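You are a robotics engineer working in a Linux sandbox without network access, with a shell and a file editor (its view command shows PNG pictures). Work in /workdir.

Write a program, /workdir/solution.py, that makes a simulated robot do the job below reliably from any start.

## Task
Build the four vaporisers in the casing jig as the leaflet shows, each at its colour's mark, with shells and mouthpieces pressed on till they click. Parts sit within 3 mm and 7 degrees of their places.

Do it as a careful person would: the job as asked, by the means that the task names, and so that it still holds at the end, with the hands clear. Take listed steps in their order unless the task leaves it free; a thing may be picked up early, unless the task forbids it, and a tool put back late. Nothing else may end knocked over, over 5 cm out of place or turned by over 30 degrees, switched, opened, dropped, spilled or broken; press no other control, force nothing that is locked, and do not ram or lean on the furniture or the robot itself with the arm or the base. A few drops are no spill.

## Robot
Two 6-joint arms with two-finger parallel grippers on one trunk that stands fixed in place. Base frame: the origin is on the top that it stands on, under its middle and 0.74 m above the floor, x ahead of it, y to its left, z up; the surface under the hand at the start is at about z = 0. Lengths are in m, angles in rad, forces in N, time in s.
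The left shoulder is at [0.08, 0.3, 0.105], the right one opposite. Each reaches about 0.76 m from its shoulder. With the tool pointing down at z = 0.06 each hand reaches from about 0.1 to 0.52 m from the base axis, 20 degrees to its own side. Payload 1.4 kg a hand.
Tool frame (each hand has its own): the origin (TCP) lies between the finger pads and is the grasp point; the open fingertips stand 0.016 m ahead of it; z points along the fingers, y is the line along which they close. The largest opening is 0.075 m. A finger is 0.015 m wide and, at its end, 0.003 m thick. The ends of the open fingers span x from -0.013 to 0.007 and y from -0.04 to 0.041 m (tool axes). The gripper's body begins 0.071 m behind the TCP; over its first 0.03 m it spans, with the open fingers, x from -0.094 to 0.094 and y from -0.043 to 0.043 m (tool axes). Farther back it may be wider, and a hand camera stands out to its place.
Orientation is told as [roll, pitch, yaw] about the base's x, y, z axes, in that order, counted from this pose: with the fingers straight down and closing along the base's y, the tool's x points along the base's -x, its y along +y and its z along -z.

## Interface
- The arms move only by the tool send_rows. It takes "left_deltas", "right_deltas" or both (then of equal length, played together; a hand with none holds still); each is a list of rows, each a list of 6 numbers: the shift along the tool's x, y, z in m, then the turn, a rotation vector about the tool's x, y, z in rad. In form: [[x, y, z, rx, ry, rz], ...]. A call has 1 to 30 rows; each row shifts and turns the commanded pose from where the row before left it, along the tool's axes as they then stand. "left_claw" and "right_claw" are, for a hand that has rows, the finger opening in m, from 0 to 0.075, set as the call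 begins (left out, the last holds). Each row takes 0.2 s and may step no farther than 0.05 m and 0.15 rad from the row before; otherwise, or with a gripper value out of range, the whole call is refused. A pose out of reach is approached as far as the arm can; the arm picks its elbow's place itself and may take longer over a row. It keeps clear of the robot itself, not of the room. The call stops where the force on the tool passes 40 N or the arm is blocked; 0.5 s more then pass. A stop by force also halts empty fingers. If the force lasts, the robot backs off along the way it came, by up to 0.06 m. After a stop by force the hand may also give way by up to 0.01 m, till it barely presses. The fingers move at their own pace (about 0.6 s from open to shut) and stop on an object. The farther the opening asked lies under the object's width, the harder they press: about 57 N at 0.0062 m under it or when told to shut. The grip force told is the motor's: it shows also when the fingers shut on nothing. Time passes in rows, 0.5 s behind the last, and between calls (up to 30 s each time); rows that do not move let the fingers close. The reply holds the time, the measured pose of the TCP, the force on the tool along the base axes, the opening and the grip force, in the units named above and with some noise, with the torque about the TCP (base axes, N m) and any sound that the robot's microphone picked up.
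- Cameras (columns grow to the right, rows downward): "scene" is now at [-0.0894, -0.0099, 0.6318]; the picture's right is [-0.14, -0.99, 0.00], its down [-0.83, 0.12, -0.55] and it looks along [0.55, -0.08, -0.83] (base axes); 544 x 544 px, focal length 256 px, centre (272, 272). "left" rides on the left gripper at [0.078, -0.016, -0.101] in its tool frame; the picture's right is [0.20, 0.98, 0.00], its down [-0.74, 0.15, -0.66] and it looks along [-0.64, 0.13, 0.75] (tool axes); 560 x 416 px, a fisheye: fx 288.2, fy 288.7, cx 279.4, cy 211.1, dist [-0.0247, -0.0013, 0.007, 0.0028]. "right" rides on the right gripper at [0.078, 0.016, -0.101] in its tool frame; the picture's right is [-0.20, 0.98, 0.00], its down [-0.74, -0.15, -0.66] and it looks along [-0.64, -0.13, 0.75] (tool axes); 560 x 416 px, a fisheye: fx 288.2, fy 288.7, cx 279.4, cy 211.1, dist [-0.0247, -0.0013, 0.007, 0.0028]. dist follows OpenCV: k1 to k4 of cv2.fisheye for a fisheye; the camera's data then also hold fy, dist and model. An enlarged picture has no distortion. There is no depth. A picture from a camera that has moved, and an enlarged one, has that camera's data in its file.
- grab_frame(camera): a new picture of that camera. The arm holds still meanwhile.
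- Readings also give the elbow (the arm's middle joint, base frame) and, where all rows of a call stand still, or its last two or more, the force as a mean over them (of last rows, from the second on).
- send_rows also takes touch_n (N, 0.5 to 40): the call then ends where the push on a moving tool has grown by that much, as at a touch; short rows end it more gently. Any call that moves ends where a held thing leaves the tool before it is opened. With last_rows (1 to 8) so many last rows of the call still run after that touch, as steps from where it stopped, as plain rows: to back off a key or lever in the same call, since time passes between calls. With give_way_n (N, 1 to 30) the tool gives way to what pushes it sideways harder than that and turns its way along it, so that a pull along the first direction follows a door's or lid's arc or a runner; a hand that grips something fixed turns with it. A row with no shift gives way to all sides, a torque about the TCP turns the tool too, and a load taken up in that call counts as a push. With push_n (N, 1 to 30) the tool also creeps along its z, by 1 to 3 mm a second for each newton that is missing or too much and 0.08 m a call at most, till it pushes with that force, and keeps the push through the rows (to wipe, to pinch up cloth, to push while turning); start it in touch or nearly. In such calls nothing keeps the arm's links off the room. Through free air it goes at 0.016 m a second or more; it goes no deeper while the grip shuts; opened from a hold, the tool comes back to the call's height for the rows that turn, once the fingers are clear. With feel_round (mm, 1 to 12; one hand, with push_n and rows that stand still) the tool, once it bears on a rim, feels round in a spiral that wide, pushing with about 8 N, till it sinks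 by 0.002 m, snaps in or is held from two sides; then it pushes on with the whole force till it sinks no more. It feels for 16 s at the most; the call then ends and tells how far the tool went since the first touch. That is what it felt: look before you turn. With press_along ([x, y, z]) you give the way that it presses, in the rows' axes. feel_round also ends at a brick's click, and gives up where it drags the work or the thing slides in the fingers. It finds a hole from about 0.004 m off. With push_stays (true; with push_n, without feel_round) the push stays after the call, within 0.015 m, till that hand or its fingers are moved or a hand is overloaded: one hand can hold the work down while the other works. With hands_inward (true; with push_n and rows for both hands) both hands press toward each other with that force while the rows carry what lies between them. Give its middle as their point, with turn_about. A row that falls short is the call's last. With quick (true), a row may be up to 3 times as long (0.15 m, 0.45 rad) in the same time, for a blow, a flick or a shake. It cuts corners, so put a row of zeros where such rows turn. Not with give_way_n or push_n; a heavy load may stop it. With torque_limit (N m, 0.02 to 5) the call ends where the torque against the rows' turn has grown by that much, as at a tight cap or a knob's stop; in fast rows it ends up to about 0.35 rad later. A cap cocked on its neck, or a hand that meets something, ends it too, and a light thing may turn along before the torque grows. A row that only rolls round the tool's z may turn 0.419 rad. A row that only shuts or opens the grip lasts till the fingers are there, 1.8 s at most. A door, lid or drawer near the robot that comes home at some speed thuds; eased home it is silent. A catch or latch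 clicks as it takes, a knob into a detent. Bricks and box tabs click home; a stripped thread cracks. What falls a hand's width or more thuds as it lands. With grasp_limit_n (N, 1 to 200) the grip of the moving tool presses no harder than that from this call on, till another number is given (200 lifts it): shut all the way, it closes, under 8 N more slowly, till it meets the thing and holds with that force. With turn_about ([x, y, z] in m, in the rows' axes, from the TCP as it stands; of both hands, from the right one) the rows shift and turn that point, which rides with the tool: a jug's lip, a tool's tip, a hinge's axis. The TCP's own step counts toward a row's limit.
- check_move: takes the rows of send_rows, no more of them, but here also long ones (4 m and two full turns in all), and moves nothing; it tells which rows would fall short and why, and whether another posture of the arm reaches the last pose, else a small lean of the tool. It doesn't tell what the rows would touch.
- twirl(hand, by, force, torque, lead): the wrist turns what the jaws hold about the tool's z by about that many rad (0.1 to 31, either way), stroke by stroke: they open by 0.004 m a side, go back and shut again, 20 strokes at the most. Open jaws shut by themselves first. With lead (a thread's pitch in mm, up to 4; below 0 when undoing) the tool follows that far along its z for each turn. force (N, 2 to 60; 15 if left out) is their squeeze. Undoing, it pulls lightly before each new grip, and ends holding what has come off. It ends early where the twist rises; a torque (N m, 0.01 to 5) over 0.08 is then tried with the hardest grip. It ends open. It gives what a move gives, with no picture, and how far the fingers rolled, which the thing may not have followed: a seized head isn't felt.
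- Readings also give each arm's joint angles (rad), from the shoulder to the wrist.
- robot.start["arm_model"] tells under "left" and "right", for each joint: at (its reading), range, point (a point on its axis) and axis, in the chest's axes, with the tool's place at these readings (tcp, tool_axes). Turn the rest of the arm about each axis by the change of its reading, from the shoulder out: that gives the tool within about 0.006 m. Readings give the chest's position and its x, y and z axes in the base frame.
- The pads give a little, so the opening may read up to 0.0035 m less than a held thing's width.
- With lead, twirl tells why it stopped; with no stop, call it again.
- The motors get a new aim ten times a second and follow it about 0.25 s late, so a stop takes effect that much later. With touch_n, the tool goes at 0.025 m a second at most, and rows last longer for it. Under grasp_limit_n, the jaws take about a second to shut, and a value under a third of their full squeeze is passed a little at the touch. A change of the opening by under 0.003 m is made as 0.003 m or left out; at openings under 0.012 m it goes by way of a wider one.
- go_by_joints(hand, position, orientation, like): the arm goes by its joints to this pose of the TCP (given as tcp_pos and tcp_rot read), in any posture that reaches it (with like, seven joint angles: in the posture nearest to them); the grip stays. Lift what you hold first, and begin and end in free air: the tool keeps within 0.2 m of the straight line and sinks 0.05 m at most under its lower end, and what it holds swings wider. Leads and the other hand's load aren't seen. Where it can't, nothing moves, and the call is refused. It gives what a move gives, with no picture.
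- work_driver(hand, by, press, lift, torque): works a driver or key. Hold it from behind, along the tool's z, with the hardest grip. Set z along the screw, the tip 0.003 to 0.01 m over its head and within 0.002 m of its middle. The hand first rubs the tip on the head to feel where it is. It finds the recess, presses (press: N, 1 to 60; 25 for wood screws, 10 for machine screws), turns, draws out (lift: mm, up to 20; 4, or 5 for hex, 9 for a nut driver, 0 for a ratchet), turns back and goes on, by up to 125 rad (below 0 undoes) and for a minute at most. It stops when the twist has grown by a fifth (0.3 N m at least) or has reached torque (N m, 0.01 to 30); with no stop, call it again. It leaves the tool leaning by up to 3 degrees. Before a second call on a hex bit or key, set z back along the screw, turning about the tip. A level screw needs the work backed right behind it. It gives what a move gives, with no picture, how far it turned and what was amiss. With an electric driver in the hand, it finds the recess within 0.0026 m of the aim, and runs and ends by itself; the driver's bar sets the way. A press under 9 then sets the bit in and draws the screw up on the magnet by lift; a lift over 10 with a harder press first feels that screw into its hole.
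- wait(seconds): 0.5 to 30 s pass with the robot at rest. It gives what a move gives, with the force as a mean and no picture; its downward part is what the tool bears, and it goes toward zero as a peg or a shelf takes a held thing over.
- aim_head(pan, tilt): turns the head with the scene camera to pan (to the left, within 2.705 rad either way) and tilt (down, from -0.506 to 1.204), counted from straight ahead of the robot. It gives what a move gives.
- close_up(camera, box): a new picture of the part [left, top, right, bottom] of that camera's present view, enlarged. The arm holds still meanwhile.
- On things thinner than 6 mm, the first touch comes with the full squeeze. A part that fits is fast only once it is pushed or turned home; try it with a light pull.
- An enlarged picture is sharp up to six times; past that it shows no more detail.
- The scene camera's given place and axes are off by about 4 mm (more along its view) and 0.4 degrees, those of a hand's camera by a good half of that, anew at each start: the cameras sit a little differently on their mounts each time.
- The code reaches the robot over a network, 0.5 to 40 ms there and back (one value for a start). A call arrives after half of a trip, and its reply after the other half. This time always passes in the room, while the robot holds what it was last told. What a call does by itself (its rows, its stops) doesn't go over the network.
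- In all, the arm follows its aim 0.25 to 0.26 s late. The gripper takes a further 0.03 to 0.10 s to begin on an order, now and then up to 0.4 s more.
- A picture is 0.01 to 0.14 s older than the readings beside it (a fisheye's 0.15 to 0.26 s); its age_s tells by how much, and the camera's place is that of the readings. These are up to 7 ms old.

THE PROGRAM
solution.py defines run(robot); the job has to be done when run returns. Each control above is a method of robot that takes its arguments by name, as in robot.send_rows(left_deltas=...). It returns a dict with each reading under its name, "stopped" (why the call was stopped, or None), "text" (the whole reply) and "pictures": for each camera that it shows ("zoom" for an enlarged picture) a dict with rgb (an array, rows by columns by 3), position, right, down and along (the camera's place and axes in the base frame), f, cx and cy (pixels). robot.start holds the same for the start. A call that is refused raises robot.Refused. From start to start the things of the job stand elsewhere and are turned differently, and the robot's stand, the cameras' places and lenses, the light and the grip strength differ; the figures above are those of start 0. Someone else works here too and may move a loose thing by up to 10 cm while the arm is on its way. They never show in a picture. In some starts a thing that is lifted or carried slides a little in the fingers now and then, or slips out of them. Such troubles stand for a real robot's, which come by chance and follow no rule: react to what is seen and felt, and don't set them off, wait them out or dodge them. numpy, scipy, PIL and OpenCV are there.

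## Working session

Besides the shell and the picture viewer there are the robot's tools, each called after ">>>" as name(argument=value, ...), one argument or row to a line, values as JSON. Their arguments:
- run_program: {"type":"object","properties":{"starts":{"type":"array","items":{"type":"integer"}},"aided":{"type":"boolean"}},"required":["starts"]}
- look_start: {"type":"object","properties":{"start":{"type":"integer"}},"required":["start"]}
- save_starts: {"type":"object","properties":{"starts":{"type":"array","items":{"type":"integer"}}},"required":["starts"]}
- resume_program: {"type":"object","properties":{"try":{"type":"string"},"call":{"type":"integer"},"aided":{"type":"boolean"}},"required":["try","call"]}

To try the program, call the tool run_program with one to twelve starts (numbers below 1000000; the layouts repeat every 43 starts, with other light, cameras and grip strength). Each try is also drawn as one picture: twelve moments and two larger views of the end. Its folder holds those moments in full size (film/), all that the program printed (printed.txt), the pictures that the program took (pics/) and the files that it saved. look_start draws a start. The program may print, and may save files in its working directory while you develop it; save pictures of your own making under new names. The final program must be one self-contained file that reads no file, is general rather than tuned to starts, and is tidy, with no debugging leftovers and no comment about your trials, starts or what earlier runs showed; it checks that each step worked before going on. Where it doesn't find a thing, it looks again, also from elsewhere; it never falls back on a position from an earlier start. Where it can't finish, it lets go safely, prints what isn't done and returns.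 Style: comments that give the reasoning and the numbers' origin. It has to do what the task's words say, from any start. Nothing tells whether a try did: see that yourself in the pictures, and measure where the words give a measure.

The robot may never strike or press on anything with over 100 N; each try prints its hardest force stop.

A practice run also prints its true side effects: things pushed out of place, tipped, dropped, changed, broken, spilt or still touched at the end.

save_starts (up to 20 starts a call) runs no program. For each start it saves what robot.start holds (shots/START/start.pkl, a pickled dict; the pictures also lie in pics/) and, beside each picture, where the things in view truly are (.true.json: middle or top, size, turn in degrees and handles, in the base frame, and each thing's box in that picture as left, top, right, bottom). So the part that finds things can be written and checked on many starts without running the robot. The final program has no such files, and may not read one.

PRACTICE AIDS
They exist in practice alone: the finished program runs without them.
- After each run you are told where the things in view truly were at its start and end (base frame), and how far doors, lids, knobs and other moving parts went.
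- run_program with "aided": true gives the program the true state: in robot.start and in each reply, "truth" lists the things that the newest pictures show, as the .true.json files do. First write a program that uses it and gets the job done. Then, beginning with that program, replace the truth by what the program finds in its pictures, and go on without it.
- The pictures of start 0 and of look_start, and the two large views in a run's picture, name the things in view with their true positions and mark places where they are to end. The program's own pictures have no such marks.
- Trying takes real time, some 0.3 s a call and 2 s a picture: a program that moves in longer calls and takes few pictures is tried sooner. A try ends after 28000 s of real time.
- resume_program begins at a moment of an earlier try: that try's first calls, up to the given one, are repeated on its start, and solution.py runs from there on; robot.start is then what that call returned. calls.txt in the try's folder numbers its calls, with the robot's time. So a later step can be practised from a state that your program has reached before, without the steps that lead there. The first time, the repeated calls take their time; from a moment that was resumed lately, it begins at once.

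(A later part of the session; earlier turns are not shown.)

```bash
cd /workdir && cat src/j_job.py && cat src/g_plan.py
```

```text
from i_hands import *  # DEV


# ---------------------------------------------------------------------------
# The job: what to do next, and what to do when that goes wrong.
# ---------------------------------------------------------------------------
class Job(Hands):
    TRIES = 12  # so many troubles with one nest, and it is left as it is
    PATIENCE = 40  # the same for the whole job
    ROUNDS = 400  # a job without troubles takes about 70

    def __init__(self, robot):
        super().__init__(robot)
        self.move, self.nest = None, None  # the move under way, and the nest that it is made for
        self.checked = None  # the step at which stock was last taken; None after a trouble
        self.fumbles = 0  # troubles with the part that is now in the hand

    def step(self):
        """The first of the leaflet's steps that is not done, and the nests that still need it."""
        nests = [nest for nest in self.nests if nest.kind and nest.troubles < self.TRIES]
        nests = [nest for nest in nests if nest in dev.choose(self)]  # DEV
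        step = min((len(nest.parts) for nest in nests), default=len(STEPS))
        return step, [nest for nest in nests if len(nest.parts) == step]

    def take_stock(self):
        """Finds out anew where everything is."""
        view, screens = self.survey()
        for nest in self.nests:
            if nest.doubtful or any(nest.takes(part) and part.last_seen is not None
                                    and norm((part.last_seen - nest.T[:3, 3])[:2]) < 0.04 for part in self.missing()):
                self.inspect(nest)
        sought = self.missing()
        patches = self.search(view, screens, 0.75, sought)
        for part in sought:
            if part.T is not None and any(t.shape is part.shape and norm(t.middle - part.middle) < 10 * MM for t in self.misread):
                patches.append(part.middle)
                part.T = None
        dev.scene(view, self.parts, screens)  # DEV
        for arm in self.arms:
            if not arm.calibrated:
                self.calibrate(arm)
        step, nests = self.step()
        needed = any(nest.takes(part) for nest in nests for part in self.missing())
        if self.missing():
            self.scout(view, screens, patches, 10 if needed else 5 * bool(nests))
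        self.checked = step
        dev.checkpoint("stock", self)  # DEV

    def planner(self, part, width=0.0):
        return Planner(self.arms, self.things(), part, self.zone, width)

    def in_the_way(self, nest, part):
        """Whether another loose part is where this one has to come down."""
        seat, kind = nest.seats(part.kind)[0], part.kind
        points = np.vstack([apply(shift(z=z) @ seat, part.shape.points[::5]) for z in np.linspace(0, kind.rise + HOVER, 5)])
        others = [other for other in self.loose() if other is not part]
        return room_among(others, np.c_[points, np.zeros(len(points))]).min() < 2 * MM

    def seats_for(self, part):
        return next(nest for nest in self.nests if part.paint in (nest.colour, WHITE)).seats(part.kind)

    def choose(self, nests):
        """The best move for one of these nests. Where there is none, one that makes room."""
        options, crowded = [], []
        for nest in nests:
            for part in [part for part in self.loose() if nest.takes(part)]:
                planner, seat = self.planner(part), nest.begun(part)
                if seat is not None:
                    move = planner.straight_in(planner.builds([seat]))
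                    move.begun = True
                else:
                    move = Move() if self.in_the_way(nest, part) else planner.to_seat(nest.seats(part.kind))
                if np.isfinite(move.cost):
                    options.append((move.cost + 0.3 * (move.arm is not self.out), move, nest))
                else:
                    crowded.append((nest, part, nest.T[:3, 3] if planner.can_pick() else part.middle))
            if options and not nest.kind.coloured:  # any of the like parts will do for any nest
                break
        if options:
            return min(options, key=lambda option: option[0])[1:]
        for reach in (0.06, 0.11):
            for nest, part, spot in crowded:
                for other in sorted(self.loose(), key=lambda other: norm((other.middle - spot)[:2])):
                    if other is not part and norm((other.middle - spot)[:2]) < reach + other.shape.radius:
                        move = self.planner(other).aside(self.seats_for(other), [part.middle, nest.T[:3, 3]])
                        if np.isfinite(move.cost):
                            return move, nest
        for nest in nests:
            nest.troubles += 3
        for _, part, _ in crowded:
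            self.distrust(part, part)
        raise Trouble(f"no {nests[0].kind.name} that is still needed can be {'gripped' if crowded else 'found'}")

    def deliver(self):
        """Brings the held part to where it was meant for. If it has slid, that is planned anew;
        after a trouble it is set down, so that stock can be taken."""
        arm, part, nest = self.move.arm, self.move.part, self.nest
        if self.fumbles > 3:
            return self.abandon(arm)
        if self.fumbles or self.shifted(self.move):
            planner, move = self.planner(part, self.move.width), Move()
            if nest.takes(part) and not self.fumbles and not self.in_the_way(nest, part):
                move = planner.to_seat(nest.seats(part.kind))
            if np.isinf(move.cost):
                move = planner.aside(self.seats_for(part), [nest.T[:3, 3]])
            # Failing all else, it goes back to where it was taken from.
            self.move = move if np.isfinite(move.cost) else Move(0, planner, arm, -1, part.T, 3 * MM, part.T)
            dev.move(self.move, "REPLAN")  # DEV
        if self.move.rest is None:
            self.build_in(self.move, nest)
        else:
            self.set_down(self.move)

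    def advance(self):
        """Does the next thing that there is to do; False when nothing is left."""
        if self.out and self.out.held:
            self.deliver()
            return True
        self.unfold()
        self.move, self.nest, self.fumbles = None, None, 0
        step, nests = self.step()
        if step != self.checked:
            self.take_stock()
        elif nests:
            self.move, self.nest = self.choose(nests)
            dev.move(self.move, "MOVE")  # DEV
            self.take(self.move)
        else:
            return False
        return True

    def work(self):
        troubles = 0
        for _ in range(self.ROUNDS):
            try:
                if troubles > self.PATIENCE or not self.advance():
                    return
            except (Trouble, self.robot.Refused, ValueError, cv2.error) as trouble:
                dev.trouble(trouble, self)  # DEV
                print(f"Looking again: {trouble}.")
                troubles, self.checked = troubles + 1, None
                if self.move:
                    self.fumbles += 1
                    self.nest.troubles += 1
                    ways = [self.move.G, HALF_TURN @ self.move.G][:1 + self.move.part.kind.symmetric]
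                    self.move.part.failed += [(self.move.arm, G) for G in ways]

    def close(self):
        """Leaves the hands empty and clear, and tells what is not done."""
        for _ in range(3):
            try:
                if self.out and self.out.held:
                    self.abandon(self.out)
                self.park()
            except (Trouble, self.robot.Refused) as trouble:
                print(f"While parking: {trouble}.")
        undone = [f"{COLOURS[nest.colour]} from its {nest.kind.name} on" for nest in self.nests if nest.kind]
        if not self.nests:
            print("Not done: the jig was not found.")
        else:
            print(f"Not done: {'; '.join(undone)}." if undone else "All four vaporisers are built.")


def run(robot):
    job = Job(robot)
    job.work()
    job.close()
from f_arm import *  # DEV


# ---------------------------------------------------------------------------
# Planning: the robot as balls, routes between postures, and the choice of grips.
# ---------------------------------------------------------------------------
def finger_balls():
    """Balls (x, y, z, radius) that fill one finger; y counts from the opening."""
    sections, balls = np.array(FINGER[::-1], float).T, []
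    for z, count in ((14.5, 4), (11, 5), (6, 5), (0, 5), (-8, 5), (-18, 5), (-30, 5), (-43, 5), (-58, 6)):
        x0, x1, y0, y1 = (np.interp(z, sections[0], column) for column in sections[1:])
        r = (y1 - y0) / 2
        balls += [(x, y0 + r, z, r) for x in np.linspace(x0 + r, x1 - r, count)]
    # The corners that meet the bench first when the hand leans.
    return np.array(balls + [(-8.4, 1.4, 15, 1), (6, 1.4, 15, 1), (6, 2, 8, 1.5), (-89, 12, -57, 7)]) * MM


FINGER_BALLS = finger_balls()
# The gripper's body and motor, and the camera on its strut (y as for the right hand).
BODY_BALLS = np.array([(x, y, -86, 22) for x in (-76, -45, -13) for y in (-26, 0, 26)]
                      + [(-44, 0, -128, 34), (20, 4, -113, 15), (50, 10, -113, 15), (84, 18, -110, 19)]) * MM
# Link, and a ball in its frame. These and the following are fitted to where check_move finds the
# robot in its own way. The first five are turret and upper arm; the wrist begins with the tenth.
LINK_BALLS = [(0, (13, 0, -4), 59), (1, (0, 0, 41), 50), (1, (0, 0, 97), 40), (1, (0, 0, 145), 45), (1, (0, 0, 205), 48),
              (2, (0, 0, 0), 55), (2, (-55, 0, 20), 50), (2, (-57, 0, 90), 47), (2, (-58, 0, 165), 43),
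              (3, (-3, 0, 6), 54), (3, (-40, 0, 60), 34), (3, (-75, 0, 80), 31), (4, (-3, 0, -7), 34)]
# The head's pole leans back from its foot between the arms.
POLE_BALLS = np.array([(0, 0, 22, 60), (-100, 0, 650, 90)] + [(39 - 0.4 * z, 0, z, 30 + z / 40) for z in range(65, 600, 35)]) * MM
# An arm's foot looks like a post on a thin plate, but is solid over the whole plate.
FOOT_BALLS = np.array([(60, 300 * side + y, 39, 47) for side in (1, -1) for y in (-72, 0, 72)]) * MM
FEET = [Thing("foot", Shape([block(MIXED, 0, 68, 72, 204)], spacing=1), shift(0.06, 0.3 * side)) for side in (1, -1)]
FAR = 40 * MM  # more room than this counts as free


def hand_balls(opening, side):
    """The hand's balls in the tool's frame, for one opening or a stack of them."""
    finger = FINGER_BALLS + np.asarray(opening)[..., None, None] / 2 * [0, 1, 0, 0]
    body = np.broadcast_to(BODY_BALLS * [1, -side, 1, 1], finger.shape[:-2] + BODY_BALLS.shape)
    return np.concatenate([finger, finger * [1, -1, 1, 1], body], -2)


def placed(T, balls):
    """Balls moved by stacks of poses."""
    P = balls[..., :3] @ np.swapaxes(T[..., :3, :3], -1, -2) + T[..., None, :3, 3]
    return np.concatenate([P, np.broadcast_to(balls[..., 3:], P.shape[:-1] + (1,))], -1)


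def arm_balls(foot, Q, hand):
    frames = link_frames(foot, Q)
    links = [placed(frames[link], np.array([[*at, r]]) * MM) for link, at, r in LINK_BALLS]
    return np.concatenate(links + [placed(frames[-1], hand)], -2)


def room_among(things, balls):
    """How far each ball is from the nearest thing, up to FAR."""
    flat = balls.reshape(-1, 4)
    P, r = np.ascontiguousarray(flat[:, :3]), flat[:, 3]
    room = np.full(len(P), FAR)
    if len(P) and things:
        reach = cdist([t.middle for t in things], P) - r
        for thing, distance in zip(things, reach):
            near = np.flatnonzero(distance < thing.shape.radius + FAR)
            if len(near):
                distance = thing.shape.distance(apply(inv(thing.T), P[near])) - r[near]
                room[near] = np.minimum(room[near], distance)
    return room.reshape(balls.shape[:-1])


class Space:
    """What one arm has to keep clear of while the other is parked."""

    def __init__(self, arm, other, things, floor=0.0):
        self.arm, self.things, self.floor = arm, list(things), floor
        self.robot = np.vstack([FOOT_BALLS, POLE_BALLS, arm_balls(other.foot, PARKED, BODY_BALLS)])

    def from_robot(self, balls, slimmer=0.0):
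        """How far the arm is from the rest of the robot, and its hand from its own upper arm. The balls
        overlap by 8 mm or so before anything meets."""
        P, r = balls[..., :3], balls[..., 3] - slimmer * (balls[..., 3] > 12 * MM)
        apart = (cdist(P.reshape(-1, 3), self.robot[:, :3]) - self.robot[:, 3]).min(1).reshape(r.shape) - r
        fold = np.linalg.norm(P[..., 9:, None, :] - P[..., None, :5, :], axis=-1) - r[..., 9:, None] - balls[..., None, :5, 3]
        return np.minimum(apart[..., 2:].min(-1), fold.min((-1, -2))) + 8 * MM

    def rooms(self, Q, opening, load=None):
        """For each posture, the room to things and the room over the bench.

        `load` is the held shape with its pose in the tool's frame.
        """
        arm, hand = self.arm, hand_balls(opening, self.arm.side)
        # The robot's own guard goes by its readings, and takes all but the fingers for slimmer.
        guard = self.from_robot(arm_balls(arm.read_foot, arm.as_read(Q), hand), 5 * MM)
        if load is not None:
            points = apply(load[1], load[0].points[::len(load[0].points) // 70])
            hand = np.vstack([hand, np.c_[points, np.full(len(points), MM)]])
        balls = arm_balls(arm.foot, Q, hand)
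        room = np.min([room_among(self.things + FEET, balls[..., 2:, :]).min(-1), self.from_robot(balls),
                       guard, arm.from_barred(Q) / 2], axis=0)
        return room, (balls[..., 5:, 2] - balls[..., 5:, 3]).min(-1) - self.floor

    def room(self, Q, opening, load=None):
        return np.minimum(*self.rooms(Q, opening, load))

    def route(self, start, goal, opening, load, rng):
        """Postures, one per row, from start to goal; the rows are short where room is scarce."""
        ends = np.array([start, goal])
        end_room = np.maximum(self.room(ends, opening, load), MM)
        raised = joints_for(self.arm.foot, np.array([shift(z=z) @ T for T in link_frames(self.arm.foot, ends)[-1]
                                                     for z in (0.02, 0.045, 0.08, 0.13)]))
        edges = {}

        def edge(a, b):
            key = a.tobytes() + b.tobytes()
            if key not in edges:
                Q = np.linspace(a, b, 2 + int(norm((b - a) * REACH) / (12 * MM)))
                edges[key] = Q, self.room(Q, opening, load)
            return edges[key]

        # Corners are cut and the arm trails by some mm, so 25 mm is asked for, less near the ends.
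        for care, count in ((1, 30), (1, 70), (0.6, 70), (0.3, 120)):
            share = rng.choice([0, 1, *rng.random(3)], (4 * count, 1))
            picks = start + share * (goal - start) + [0, -0.2, -0.15, 0, 0, 0] \
                + rng.normal(size=(4 * count, 6)) * 0.3 * rng.random((4 * count, 1)) ** 0.5 * count / 50
            picks = np.vstack([raised, picks, PARKED])
            picks = picks[np.isfinite(self.arm.strain(picks))]
< truncated lines 292-342 >
... &= (np.linalg.norm(ray[:, :, None] - robot[:, :3], axis=-1) > robot[:, 3] - 10 * MM).all((0, 2))
            if clear.any():
                found = np.vstack([found, Q[clear][self.room(Q[clear], arm.opening) > 22 * MM]])
            if len(found) >= 12:
                break
        return found


TIP = FINGER[0][0] * MM  # the fingertips, ahead of the TCP
BACK = 32 * MM  # from this far back the hand looks at a part, and so far it withdraws
LIFT = 25 * MM
HOVER = 14 * MM  # over what a part goes onto, the hand first looks from this height
SPARES = ((7 * MM, 0.0), (4 * MM, 0.25), (2.2 * MM, 0.9))  # room between finger and part, and its cost


class Grips:
    """Ways to hold a part: poses G of the tool in the part's frame, the widths between the jaws,
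    the heights in the part that they close on, and what each costs."""

    def __init__(self, G, width, height, cost):
        self.G, self.width, self.height, self.cost = G, width, height, cost
        self.lean = np.arccos(np.clip(-G[:, 2, 2], -1, 1))
        self.family = np.unique(G[:, :3, :3].round(3).reshape(-1, 9) + 0.0, axis=0, return_inverse=True)[1].ravel()
        self.balls = placed(G, hand_balls(width, 1))

    def plus(self, G, width):
        """These and, last, a grip that a hand has now but that cannot be taken anew."""
        return Grips(np.r_[self.G, [G]], np.r_[self.width, width], np.r_[self.height, 0], np.r_[self.cost, np.inf])


@functools.lru_cache
def grips_of(kind, slants=(0,)):
    """A hold is (axis that the fingers close along, width, heights of its middle, cost, bites),
    a bite being how far the tips pass that middle. The tool may come from any side about the axis.
    With a slant, in degrees about the part's z, they close on its rounded corners instead."""
    holds = {CAP: [(1, 24, [7.5], -0.4, [0.5]), (0, 38, [7.5], 0, [0.5]),
                   (1, 19.5, [14.5], 1.4, [1, 0]), (0, 33.7, [14.5], 1.8, [1, 0])],
             CORE: [(1, 18.4, [57, 63], 0, [8, 4, 1.5]), (0, 31.6, [57, 63], 0.4, [8, 4, 1.5])],
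             SHELL: [(1, 24, [60, 48, 36], 0, [7, 3]), (0, 38, [60, 66, 48, 36], 0.4, [7, 3])],
             SEAL: [(1, 9.6, [10.5], 0, [4, 2, 0.5]), (0, 16, [10.5], 0.4, [4, 2, 0.5]),
                    (0, 32.2, [1.5], 1, [2.5, 1])],
             MOUTHPIECE: [(1, 10.4, [26.8], 0, [4, 2]), (0, 23, [24.5], 1.2, [4, 2]),
                          (0, 38, [9], 0.3, [6, 4, 2]), (1, 24, [9], 0.5, [2, 0.5])]}
    found, shape = [], next(iter(kind.shapes.values()))
    for (axis, width, heights, cost, bites), slant in itertools.product(holds[kind], slants):
        if slant and axis:
            continue
        corners = next(p for p in shape.pieces if p.span[0] < heights[0] * MM < p.span[1]).corners / MM
        width += np.ptp(corners @ rz(slant * DEG)[:, axis]) - np.ptp(corners[:, axis])
        cost += bool(slant) * (1 + abs(slant) / 60)
        for height, bite, angle, flip in itertools.product(heights, bites, np.arange(-180, 180, 6) * DEG, (1, -1)):
            y = flip * rz(slant * DEG)[:, axis]
            z = -rot(y * angle) @ UP
            G = pose(np.array([np.cross(y, z), y, z]).T, height * MM * UP + (bite * MM - TIP) * z)
            # Fingers that go 1 mm too deep must still not meet a wider piece of the part.
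            balls = placed(G @ shift(z=MM), hand_balls((width + 0.8) * MM, 1))
            if (shape.distance(balls[:, :3]) > balls[:, 3]).all():
                shallow = 0.8 * (max(bites) - bite) / max(max(bites) - min(bites), 1)
                found.append((G, width * MM, height * MM, cost + shallow + 0.02 * abs(height - heights[0])))
    return Grips(*(np.array(column) for column in zip(*found)))


class Move:
    """One carry: which arm takes the part with which grip, and in which pose it lets it go.

    `rest` is the pose that the part then settles in on the bench, None if it is built in.
    """

    def __init__(self, cost=np.inf, planner=None, arm=None, grip=0, target=None, release=0.0, rest=None):
        self.cost, self.arm, self.target, self.rest = cost, arm, target, rest
        self.begun = False  # the part stands on its seat already, and is not to be lifted
        if planner:
            self.part, grips = planner.part, planner.grips
            self.G, self.width, self.height = grips.G[grip], grips.width[grip], grips.height[grip]
            self.opening, self.release = self.width + 2 * planner.picks[arm][1][grip], self.width + 2 * release


def cheapest(moves):
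    return min(moves, key=lambda move: move.cost, default=Move())


class Planner:
    """Chooses grips and, where one grip will not do, places to set the part down between them.

    Costs come as one number for each grip, inf where that grip cannot be had.
    """

    REGRIP = 1.5  # the cost of setting a part down and taking it again

    def __init__(self, arms, things, part, zone, width=0.0):
        """`width` is that of the grip, where a hand already holds the part."""
        self.arms, self.part, self.zone, self.grips = arms, part, zone, grips_of(part.kind)
        self.holder = next((arm for arm in arms if arm.held is part), None)
        if self.holder:
            self.grips = self.grips.plus(inv(self.holder.in_hand), width)
        self.things = [t for t in things if t is not part]
        self.jig = next(t for t in things if t.shape is JIG)
        self.spaces = {arm: Space(arm, other, self.things) for arm, other in zip(arms, arms[::-1])}
        self.picks = self.ways_to_pick()
        if min(cost.min() for cost, _ in self.picks.values()) > 2.5:  # it may lie close to a wall or to an arm's foot
            self.grips = grips_of(part.kind, (0, -15, 15, -30, 30, -45, 45))
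            self.picks = self.ways_to_pick()

    def above_bench(self, T):
        balls = self.grips.balls
        return (balls[..., :3] @ T[2, :3] + T[2, 3] - balls[..., 3]).min(-1) > 1.2 * MM

    def rate(self, arm, T, wanted=True, rise=LIFT):
        """The cost of each wanted grip on the part at T, and the spare opening that it has there."""
        cost, spare = np.full(len(self.grips.G), np.inf), np.zeros(len(self.grips.G))
        index = np.flatnonzero(wanted & self.above_bench(T))
        tool = T @ self.grips.G[index]
        stops = [tool, tool @ shift(z=-BACK / 3), tool @ shift(z=-BACK), shift(z=rise / 2) @ tool, shift(z=rise) @ tool]
        Q = joints_for(arm.foot, np.array(stops))
        strain = arm.strain(Q).max(0)
        again = np.isfinite(strain)
        for extra, price in SPARES:
            index, Q, strain = index[again], Q[:, again], strain[again]
            if len(index) == 0:
                break
            room, floor = (r.min(0) for r in self.spaces[arm].rooms(Q, self.grips.width[index] + 2 * extra))
            now = price + strain + 2 * ramp(-room, -7 * MM, -MM) ** 2 + 0.5 * ramp(-floor, -3 * MM, -MM)
            better = (room > 1.2 * MM) & (floor > MM) & (now < cost[index])
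            cost[index[better]], spare[index[better]] = now[better], extra
            again = (room < 7 * MM) & (room > -8 * MM)
        return cost, spare

    def ways_to_pick(self):
        """For each arm, the cost of each grip on the part as it is, and the spare opening for it."""
        picks, G = {}, self.grips.G
        for arm in self.arms:
            if self.holder:
                picks[arm] = np.where(np.isinf(self.grips.cost) & (arm is self.holder), 0, np.inf), np.zeros(len(G))
                continue
            cost, spare = self.rate(arm, self.part.T)
            for failed in (grip for hand, grip in self.part.failed if hand is arm):
                cost += 1.5 * ramp((G[:, :3, :3] * failed[:3, :3]).sum((1, 2)), 2.6, 3)  # like it within 37 degrees
            picks[arm] = cost + self.grips.cost, spare
        return picks

    def can_pick(self):
        return any(np.isfinite(cost).any() for cost, _ in self.picks.values())

    def builds(self, seats):
        """(arm, seat, costs, spares) for each arm and each way round that the part may sit."""
        kind, builds = self.part.kind, []
        for arm, T in itertools.product(self.arms, seats):
            cost, spare = self.rate(arm, shift(z=kind.drop) @ T, self.grips.lean < kind.lean, kind.rise + HOVER)
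            # The wrist is soft: a push goes straight down only if the wrist stands over the part.
            wrist = levers(link_frames(arm.foot, joints_for(arm.foot, T @ self.grips.G)), T[:3, 3])[:, 3:, 2]
            builds.append((arm, T, cost + np.nan_to_num(wrist ** 2).sum(1) / kind.lever ** 2, spare))
        return builds

    def spots(self):
        """Free places on the bench, the roomiest first, with what each costs."""
        xy = np.stack(np.meshgrid(np.arange(0.1, 0.48, 0.015), np.arange(-0.5, 0.5, 0.015)), -1).reshape(-1, 2)
        xy = xy[[self.zone((x, y, 0), 40 * MM) for x, y in xy]]
        room = room_among(self.things, np.c_[xy, np.full(len(xy), 5 * MM), np.full(len(xy), 28 * MM)])
        chosen = []
        for i in np.argsort(-room, kind="stable")[:(room > 0).sum()]:
            if np.linalg.norm(xy[chosen] - xy[i], axis=1).min(initial=1) > 0.05:
                chosen.append(i)
        # Short carries are the safer ones.
        way = sum(np.linalg.norm(xy[chosen] - t.middle[:2], axis=1) for t in (self.part, self.jig))
        return xy[chosen], 0.6 * (1 - room[chosen] / FAR) + 0.7 * (way - norm((self.part.middle - self.jig.middle)[:2]))

    def places(self):
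        """Poses to let the part go in, the poses that it then comes to rest in, and their costs."""
        kind, shape, found = self.part.kind, self.part.shape, []
        xy, prices = self.spots()
        # Where it has no room to be turned, it can be carried off just as it lies.
        rests = [R @ rz(turn) for R, _ in kind.rests for turn in (0, np.pi)[:1 + kind.symmetric]]
        now = max(rests, key=lambda R: R[2] @ self.part.T[2, :3])
        new = all(R[2] @ now[2] < 0.99 for R, _, _ in kind.ways_down)
        for R, tilt, price in kind.ways_down + [(now, 0.0, 1.0)] * new:
            held, down = resting(shape, rx(tilt) @ R, np.zeros(2)), resting(shape, R, np.zeros(2))
            down[:2, 3] += (apply(held, shape.corners) - apply(down, shape.corners))[np.argmin(shape.corners @ held[2, :3]), :2] * [0, 1]
            for (x, y), extra in zip(xy, prices):
                for yaw in np.arange(0, 360, 30) * DEG:
                    T = pose(rz(yaw), (x, y, 0))
                    found.append((T @ held, T @ down, price + extra))
        return [np.array(column) for column in zip(*found)]

    def table(self, arm, places):
        """The cost of each grip at each of many places, with no look at the things around.

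        Grips that differ only by some millimetres along the part are reckoned as one.
        """
        table = np.full((len(places), len(self.grips.G)), np.inf, np.float32)
        tilts = np.round(places[:, 2, :3], 3)
        for tilt in np.unique(tilts, axis=0):
            rows = np.flatnonzero((tilts == tilt).all(1))
            usable = np.flatnonzero(self.above_bench(places[rows[0]]))
            _, first, same = np.unique(self.grips.family[usable], return_index=True, return_inverse=True)
            tool = places[rows, None] @ self.grips.G[usable[first]]
            strain = arm.strain(joints_for(arm.foot, np.array([tool, tool @ shift(z=-BACK)]))).max(0)
            table[np.ix_(rows, usable)] = strain[:, same]
        return table

    def by_way_of(self, builds=None, away_from=()):
        """The best move to a free place, with what it costs to go on from there to the `builds`."""
        held, down, price = self.places
        price = price + self.REGRIP + sum(6 * ramp(-np.linalg.norm((down[:, :3, 3] - P)[:, :2], axis=1), -0.17, -0.1)
                                          for P in away_from)
        puts = {arm: self.table(arm, held) for arm in self.arms}
        onward, after = {}, 0.0
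        if builds:
            takes = {arm: self.table(arm, down) + self.grips.cost for arm in self.arms}
            onward = {arm: np.min([cost for a, _, cost, _ in builds if a is arm], axis=0) for arm in self.arms}
            for further in (True, True, False):  # it may have to be set down twice more
                after = np.min([(takes[arm] + onward[arm]).min(1) for arm in self.arms], axis=0)
                if further:
                    onward = {arm: np.minimum(onward[arm], (puts[arm] + (price + after + 1)[:, None]).min(0))
                              for arm in self.arms}
        hoped = np.min([(puts[arm] + self.picks[arm][0]).min(1) for arm in self.arms], axis=0) + price + after
        best = Move()
        for tried in range(80):
            k = hoped.argmin()
            if hoped[k] >= best.cost - 0.2 or (tried > 10 and np.isfinite(best.cost)):
                break
            rest = np.inf if builds else 0
            for arm, cost in onward.items():
                hope = takes[arm][k] + cost
                wanted = np.isfinite(hope) & (hope <= np.sort(hope)[50])
                rest = min(rest, (self.rate(arm, down[k], wanted)[0] + self.grips.cost + cost).min())
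            for arm in self.arms if np.isfinite(rest) else ():
                cost = self.picks[arm][0]
                hope = puts[arm][k] + cost
                put, release = self.rate(arm, held[k], np.isfinite(hope) & (hope <= np.sort(hope)[50]))
                total = cost + put + price[k] + rest
                i = total.argmin()
                best = cheapest([best, Move(total[i], self, arm, i, held[k], release[i], down[k])])
            # What was wrong with this place is likely to be wrong with its neighbours, too.
            hoped += 0.15 * (np.linalg.norm(held[:, :3, 3] - held[k, :3, 3], axis=1) < 0.04)
            hoped[k] = np.inf
        return best

    def straight_in(self, builds):
        """The best move that builds the part in with one grip."""
        moves = []
        for arm, T, cost, release in builds:
            total = self.picks[arm][0] + cost
            i = total.argmin()
            moves.append(Move(total[i], self, arm, i, T, release[i]))
        return cheapest(moves)

    def to_seat(self, seats):
        """The first move of the best way to build the part in; its cost is inf if there is none."""
        if not self.can_pick():
            return Move()
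        builds = self.builds(seats)
        move = self.straight_in(builds)
        if move.cost > self.REGRIP + 1 and any(np.isfinite(cost).any() for _, _, cost, _ in builds):
            return cheapest([move, self.by_way_of(builds)])
        return move

    def aside(self, seats, away_from=()):
        """The best move to a free place; if it can be, one from which the part can be built in later."""
        if not self.can_pick():
            return Move()
        move = self.by_way_of(self.builds(seats), away_from)
        return move if np.isfinite(move.cost) else self.by_way_of(None, away_from)
```

```bash
cd /workdir && sed -n 115,180p src/g_plan.py; cat src/c_parts.py
```

```text
                edges[key] = Q, self.room(Q, opening, load)
            return edges[key]

        # Corners are cut and the arm trails by some mm, so 25 mm is asked for, less near the ends.
        for care, count in ((1, 30), (1, 70), (0.6, 70), (0.3, 120)):
            share = rng.choice([0, 1, *rng.random(3)], (4 * count, 1))
            picks = start + share * (goal - start) + [0, -0.2, -0.15, 0, 0, 0] \
                + rng.normal(size=(4 * count, 6)) * 0.3 * rng.random((4 * count, 1)) ** 0.5 * count / 50
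            picks = np.vstack([raised, picks, PARKED])
            picks = picks[np.isfinite(self.arm.strain(picks))]
            nodes = np.vstack([ends, picks[self.room(picks, opening, load) > 0.7 * care * end_room.min()][:count]])
            length = cdist(nodes * REACH, nodes * REACH) + 0.04
            for _ in range(3 * count):
                total, before = dijkstra(length, indices=1, return_predecessors=True)
                if np.isinf(total[0]):
                    break
                stops = [0]
                while stops[-1] != 1:
                    stops.append(before[stops[-1]])
                for i, j in zip(stops, stops[1:]):
                    Q, room = edge(nodes[i], nodes[j])
                    away = cdist(Q * REACH, ends * REACH)
                    need = care * np.minimum((0.7 * end_room + 0.25 * away).min(1), 25 * MM)
                    if ((room < need) & (away.min(1) > 8 * MM)).any():
                        length[i, j] = length[j, i] = np.inf
                        break
                else:
                    legs = [edge(nodes[i], nodes[j]) for i, j in zip(stops, stops[1:])]
                    return self.timed(np.vstack([leg[0] for leg in legs]), np.concatenate([leg[1] for leg in legs]))
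        raise Trouble(f"no free way for the {self.arm.hand} arm")

    def timed(self, Q, room):
        """A densely sampled way as rows, each within the interface's limits."""
        T = link_frames(self.arm.foot, Q)[-1]
        turn = Rotation.from_matrix(np.swapaxes(T[:-1, :3, :3], 1, 2) @ T[1:, :3, :3]).magnitude()
        rows = np.max([np.linalg.norm(np.diff(T[:, :3, 3], axis=0), axis=1) / 0.046, turn / 0.14,
                       np.linalg.norm(np.diff(Q, axis=0) * REACH, axis=1)
                       / np.clip(1.6 * room[1:], 14 * MM, 64 * MM)], axis=0)
        clock = np.r_[0, np.cumsum(rows + 1e-9)]
        ticks = np.linspace(0, clock[-1], int(np.ceil(clock[-1])) + 1)[1:]
        return np.array([np.interp(ticks, clock, q) for q in Q.T]).T

    def vantages(self, point, distances, rng, count=2500):
        """Free postures from which the hand's camera sees the point beyond the fingers. Near an arm's
        foot there are few; then a flatter, farther view will do, with the point off the picture's middle."""
        arm, found = self.arm, np.zeros((0, 6))
        for bold in (0, 0.5, 1, 1, 1):
            sight = -unit(rng.normal(size=(count, 3)) * [1, 1, 0] * (0.5 + 0.4 * bold) + UP)
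            right = unit(np.cross(sight, rng.normal(size=(count, 3))))
            C = np.zeros((count, 4, 4)) + np.eye(4)
            # The fingers fill the picture's lower half, so the point is kept some 18 degrees above its middle.
            turns = (rng.uniform(-1, 1, (count, 3)) * [10, 30, 0] * bold - [18, 0, 0]) * DEG
            C[:, :3, :3] = np.stack([right, np.cross(sight, right), sight], -1) @ Rotation.from_rotvec(turns).as_matrix()
            C[:, :3, 3] = point - sight * rng.uniform(distances[0], distances[1] + 0.1 * bold, (count, 1))
            Q = joints_for(arm.foot, C @ inv(arm.mount))
            keep = np.flatnonzero(arm.strain(Q) < 0.3 + 0.6 * bold)[:200]
            Q, eye = Q[keep], C[keep, :3, 3]
            ray = point + np.linspace(0.2, 0.9, 12)[:, None, None] * (eye - point)
            clear = room_among(self.things, np.dstack([ray, np.zeros(ray.shape[:2])])).min(0) > 10 * MM
            robot = np.vstack([self.robot[len(FOOT_BALLS):], arm_balls(arm.foot, PARKED, BODY_BALLS)[:1]])
            clear &= (np.linalg.norm(ray[:, :, None] - robot[:, :3], axis=-1) > robot[:, 3] - 10 * MM).all((0, 2))
            if clear.any():
                found = np.vstack([found, Q[clear][self.room(Q[clear], arm.opening) > 22 * MM]])
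            if len(found) >= 12:
                break
        return found
from b_shape import *  # DEV

# ---------------------------------------------------------------------------
# The things of the job. Sizes are in mm, measured from their outlines in enlarged pictures.
# A part's origin is the middle of its underside as built, z up, x along its length.
# ---------------------------------------------------------------------------
BODY = (38, 24, 9)  # length, width and corner radius of cap, shell and mouthpiece
BORE = (33.9, 19.8, 7)  # the shell's inside
SPIGOT = (33.6, 19.5, 6.7)  # what cap and mouthpiece push into the shell
BOSS = (16, 9.6, 2.9)  # on top of the seal
LENGTH, BAND = 73.2, 64.5  # of the shell, and the middle of its white band


def inset(outline, by):
    return tuple(size - k * by for size, k in zip(outline, (2, 2, 1)))


def cap_shape(paint):
    return Shape([Piece(paint, ring(0, *inset(BODY, 0.7)), ring(0.6, *BODY), ring(9.9, *BODY)),
                  Piece(paint, ring(9.9, *SPIGOT), ring(15.9, *SPIGOT), ring(17.4, *inset(SPIGOT, 1))),
                  hollow(paint, 17.4, 29, 14, 1.8, deep=1.4)])


def shell_shape(paint):
    return Shape([block(paint, 0, BAND - 2.6, *BODY), block(WHITE, BAND - 2.6, BAND + 2.6, *BODY),
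                  block(paint, BAND + 2.6, LENGTH, *BODY),
                  hollow(paint, LENGTH, *BORE, deep=0.8), hollow(paint, 0, *BORE, facing=-1, deep=0.8)])


@functools.lru_cache
def open_shell(paint):
    """The shell as a tube, through whose mouth the seal can be seen."""
    rings = [ring(z, *outline)[np.arange(28) % 7 % 2 == 0] for z in (0, LENGTH) for outline in (BODY, BORE)]
    return Shape([Piece(paint, *(r[[k - 1, k]] for r in rings), rough=True) for k in range(16)], spacing=1)


def mouthpiece_shape(paint):
    root, tip = (23.6, 11.1, 5), (22.8, 10.5, 5)
    return Shape([Piece(paint, ring(0, *inset(SPIGOT, 1.1)), ring(1.1, *SPIGOT), ring(5, *SPIGOT)),
                  Piece(paint, ring(5, *BODY), ring(12.7, *BODY), ring(19.3, *root)),
                  Piece(paint, ring(19.3, *root), ring(30.1, *tip), ring(31.5, *inset(tip, 1.4))),
                  hollow(paint, 0, 26, 13, 4, facing=-1), hollow(BLACK, 31.5, 8.1, 2.8, 1.3)])


def core_shape(_):
    """Battery towards -x, circuit board towards +x, pad and pin on top. The cell between
    battery and pad mirrors whatever is near, so it has no paint."""
    pad, battery = (31.5, 18.4, 8), (21.3, 13.1, 1.6)
    return Shape([Piece(WHITE, ring(38, *pad), ring(69.6, *pad), ring(70.5, *inset(pad, 0.9))),
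                  Piece(BLUE, ring(3.4, *inset(battery, 1), x=-1.7), ring(4.4, *battery, x=-1.7),
                        ring(20.5, *battery, x=-1.7), ring(21.5, *inset(battery, 1), x=-1.7)),
                  filler(21.5, 38, 21.8, 13, 6, x=-1.1), block(BLACK, 0, 38, 1, 12.1, x=12.2),
                  block(WHITE, 70.5, 80, 2.3, 2.3, 1.1), hollow(WHITE, 70.5, 9.2, 9.2, 4.5)])


def seal_shape(_):
    return Shape([block(WHITE, 0, 2.9, 32.2, 18.4, 6.8),
                  Piece(WHITE, ring(2.9, *BOSS), ring(13.1, *BOSS), ring(13.6, *inset(BOSS, 0.5))),
                  hollow(BLACK, 13.6, 3.4, 3.4, 1.65)], spacing=1.5 * MM)


@functools.lru_cache
def squeezed_seal(axis, width):
    """A seal that is gripped by its boss gives all over, by as much as the boss does."""
    scale = np.where(np.arange(3) == axis, min(width / MM / BOSS[axis], 1), 1)
    return Shape([piece.scaled(scale) for piece in seal_shape(WHITE).pieces], spacing=1.5 * MM)


PITCH = 62  # from nest to nest
PLATE = 6  # the jig's top
NEST = 5.9  # a nest's rim over the plate


def jig_shape():
    """x runs from the red to the purple nest, y away from the marks; z = 0 is the bench.
    The plate's sides mirror the mat, so only its top has edges."""
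    pieces = [block(WHITE, PLATE - 0.1, PLATE, 263.2, 71.5, y=-6.05), filler(0, PLATE - 0.1, 263.2, 71.5, y=-6.05)]
    for k, colour in enumerate(COLOURS):
        x = (k - 1.5) * PITCH
        pieces += [block(BLACK, PLATE, PLATE + NEST, 52.1, 38.05, 4.3, x=x),
                   filler(PLATE + NEST, PLATE + NEST + 0.05, 41, 27, 10, x=x),
                   block(colour, PLATE - 0.1, PLATE + 0.05, 36, 12.9, x=x, y=-30.5)]
    return Shape(pieces, spacing=3 * MM)


JIG = jig_shape()

# Sections through a finger: z, x from, x to, inner and outer face counted from the opening.
FINGER = [(16, -7.2, 5.5, -0.1, 2.8), (-11.1, -30.9, 5.2, 0.85, 7.9), (-46, -62.3, 4.9, 3.0, 22.8),
          (-56, -94, 4.9, 3.5, 26), (-75, -94, 4.9, 3.5, 26)]


def fingers_shape(opening):
    """The gripper as its own camera sees it, in the tool's frame."""
    pieces = [filler(-100, -71, 112, 90, x=-38)]
    for side in (1, -1):
        cuts = [np.array([(x, side * (opening / MM / 2 + y), z) for x in (x0, x1) for y in (y0, y1)]) * MM
                for z, x0, x1, y0, y1 in FINGER]
        pieces += [Piece(BLACK, *cuts[:2]), Piece(BLACK, *cuts[1:3]), Piece(MIXED, *cuts[2:], rough=True)]
    shape = Shape(pieces); shape.opening = float(opening); return shape  # DEV
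    return Shape(pieces)


RACK = Shape([block(BLACK, 0, 4, 244, 40)]
             + [block(BLACK, 4, 20, 42, 28, 3, x=(k - 1.5) * PITCH) for k in range(4)], spacing=3 * MM)
LEAFLET = Shape([Piece(WHITE, ring(0, 424, 190, y=95), ring(258, 424, 4, y=152))], spacing=6 * MM)
LID_HANDLE = block(BLUE, 90, 111.3, 15.3, 55.2, 4)
LID = Shape([LID_HANDLE, filler(0, 92, 118, 200)], spacing=6 * MM)
POLE_FOOT = Shape([block(MIXED, 0, 45, 110, 110, 54)], spacing=1)
ARM_FOOT = Shape([block(MIXED, 0, 135, 72, 72, 30, x=4)], spacing=1)
UPPER_ARM = Shape([block(MIXED, 10, 300, 80, 80, 15)], spacing=1)
ARM_PLATE = Shape([block(BLACK, 0, 3, 72, 204)], spacing=1)


class Kind:
    """A kind of part; heights are in mm, angles in degrees.

    level: the height of its underside over the jig's plate when it is built in.
    rise: how far over that it clears what it goes onto; lips: the heights at which it can catch on an edge.
    rests: the ways it may be found, as (turn from upright, how usual).
    downs: how else than upright it may be set down, as (tilt that it rests at, tilt that it is let go at, cost).
    lean: the most that the tool may lean to build it in; lever: how far beside it the wrist may then be.
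    drop: it may be let fall from so far over its place. squeeze: the grip, in N.
    """

    def __init__(self, name, build, level, rise, lips, rests, downs, lean=31, lever=30, drop=0, squeeze=200, clicks=False):
        self.name, self.level, self.rise, self.lips = name, level * MM, rise * MM, np.array(lips) * MM
        self.coloured, self.symmetric = build not in (core_shape, seal_shape), build is not core_shape
        self.shapes = {paint: build(paint) for paint in (COLOURS if self.coloured else [WHITE])}
        self.centre = next(iter(self.shapes.values())).centre
        self.rests = [(np.eye(3), 1.0)] + rests
        self.ways_down = [(np.eye(3), 0.0, 0.3 * (not self.symmetric))] + [
            (rx(sign * rest * DEG), sign * (tilt - rest) * DEG, cost) for rest, tilt, cost in downs for sign in (1, -1)]
        self.lean, self.lever, self.drop = lean * DEG, lever * MM, drop * MM
        self.squeeze, self.clicks = squeeze, clicks


def sides(turn, degrees, weight):
    return [(turn(sign * degrees * DEG), weight) for sign in (1, -1)]


# Near the bench the hand can swing through little more than 80 degrees, so a low part is
# turned up by letting it go on an edge: cap and seal fall upright from as far as 60 degrees.
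FLAT_DOWNS = [(0, 15, 0.75), (0, 30, 1.5), (0, 45, 2.25)]
CAP = Kind("end cap", cap_shape, 0, NEST, [NEST], [(rx(np.pi), 0.5), (rx(90 * DEG), 0.4)],
           FLAT_DOWNS + [(90, 100, 2)], lean=50, lever=150, drop=4.5)
CORE = Kind("core", core_shape, 3, 14.4, [14.4], sides(rx, 86, 1) + sides(rx, 69, 0.9) + sides(ry, 86, 0.8)
            + sides(ry, 67, 0.9), [(86, 86, 0)], lean=60, lever=100)
SHELL = Kind("shell", shell_shape, 10, 73, [63.5, 7.4], [(rx(90 * DEG), 1), (ry(90 * DEG), 0.5), (rx(np.pi), 0.6)],
             [(90, 90, 0)], clicks=True)
SEAL = Kind("top seal", seal_shape, 73.5, 9.7, [9.7], [(rx(np.pi), 0.4), (rx(110 * DEG), 0.5)],
            FLAT_DOWNS + [(110, 110, 2)], lever=150, drop=4.5, squeeze=10)
MOUTHPIECE = Kind("mouthpiece", mouthpiece_shape, 78.2, 8.9, [5], [(rx(111 * DEG), 1), (rx(np.pi), 0.4)],
                  [(0, 12, 0.6), (0, 24, 1.2), (111, 111, 0)], clicks=True)
STEPS = (CAP, CORE, SHELL, SEAL, MOUTHPIECE)  # the leaflet's order


class Thing:
    """Something on the bench, at pose T."""

    def __init__(self, name, shape, T):
        self.name, self.shape, self.T = name, shape, T

    @property
    def middle(self):
        return apply(self.T, self.shape.centre)


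class Part(Thing):
    """A part of the job. T is None while it is not known where it is."""

    def __init__(self, kind, colour):
        self.kind, self.paint = kind, colour if kind.coloured else WHITE
        super().__init__(f"{COLOURS[colour]} {kind.name}" if kind.coloured else kind.name, kind.shapes[self.paint], None)
        self.doubt = None  # the covariance of T
        self.last_seen = None  # where it was when it was lost
        self.unseen = 1.0  # for each cell of the bench, the odds that it was overlooked there since then
        self.failed = []  # the (arm, grip) pairs that went wrong
        self.clicked = False

    def lose(self, where=None):
        self.last_seen, self.T, self.unseen = self.middle if where is None else where, None, 1.0


def new_parts():
    return [Part(kind, colour) for kind in STEPS for colour in COLOURS]
```

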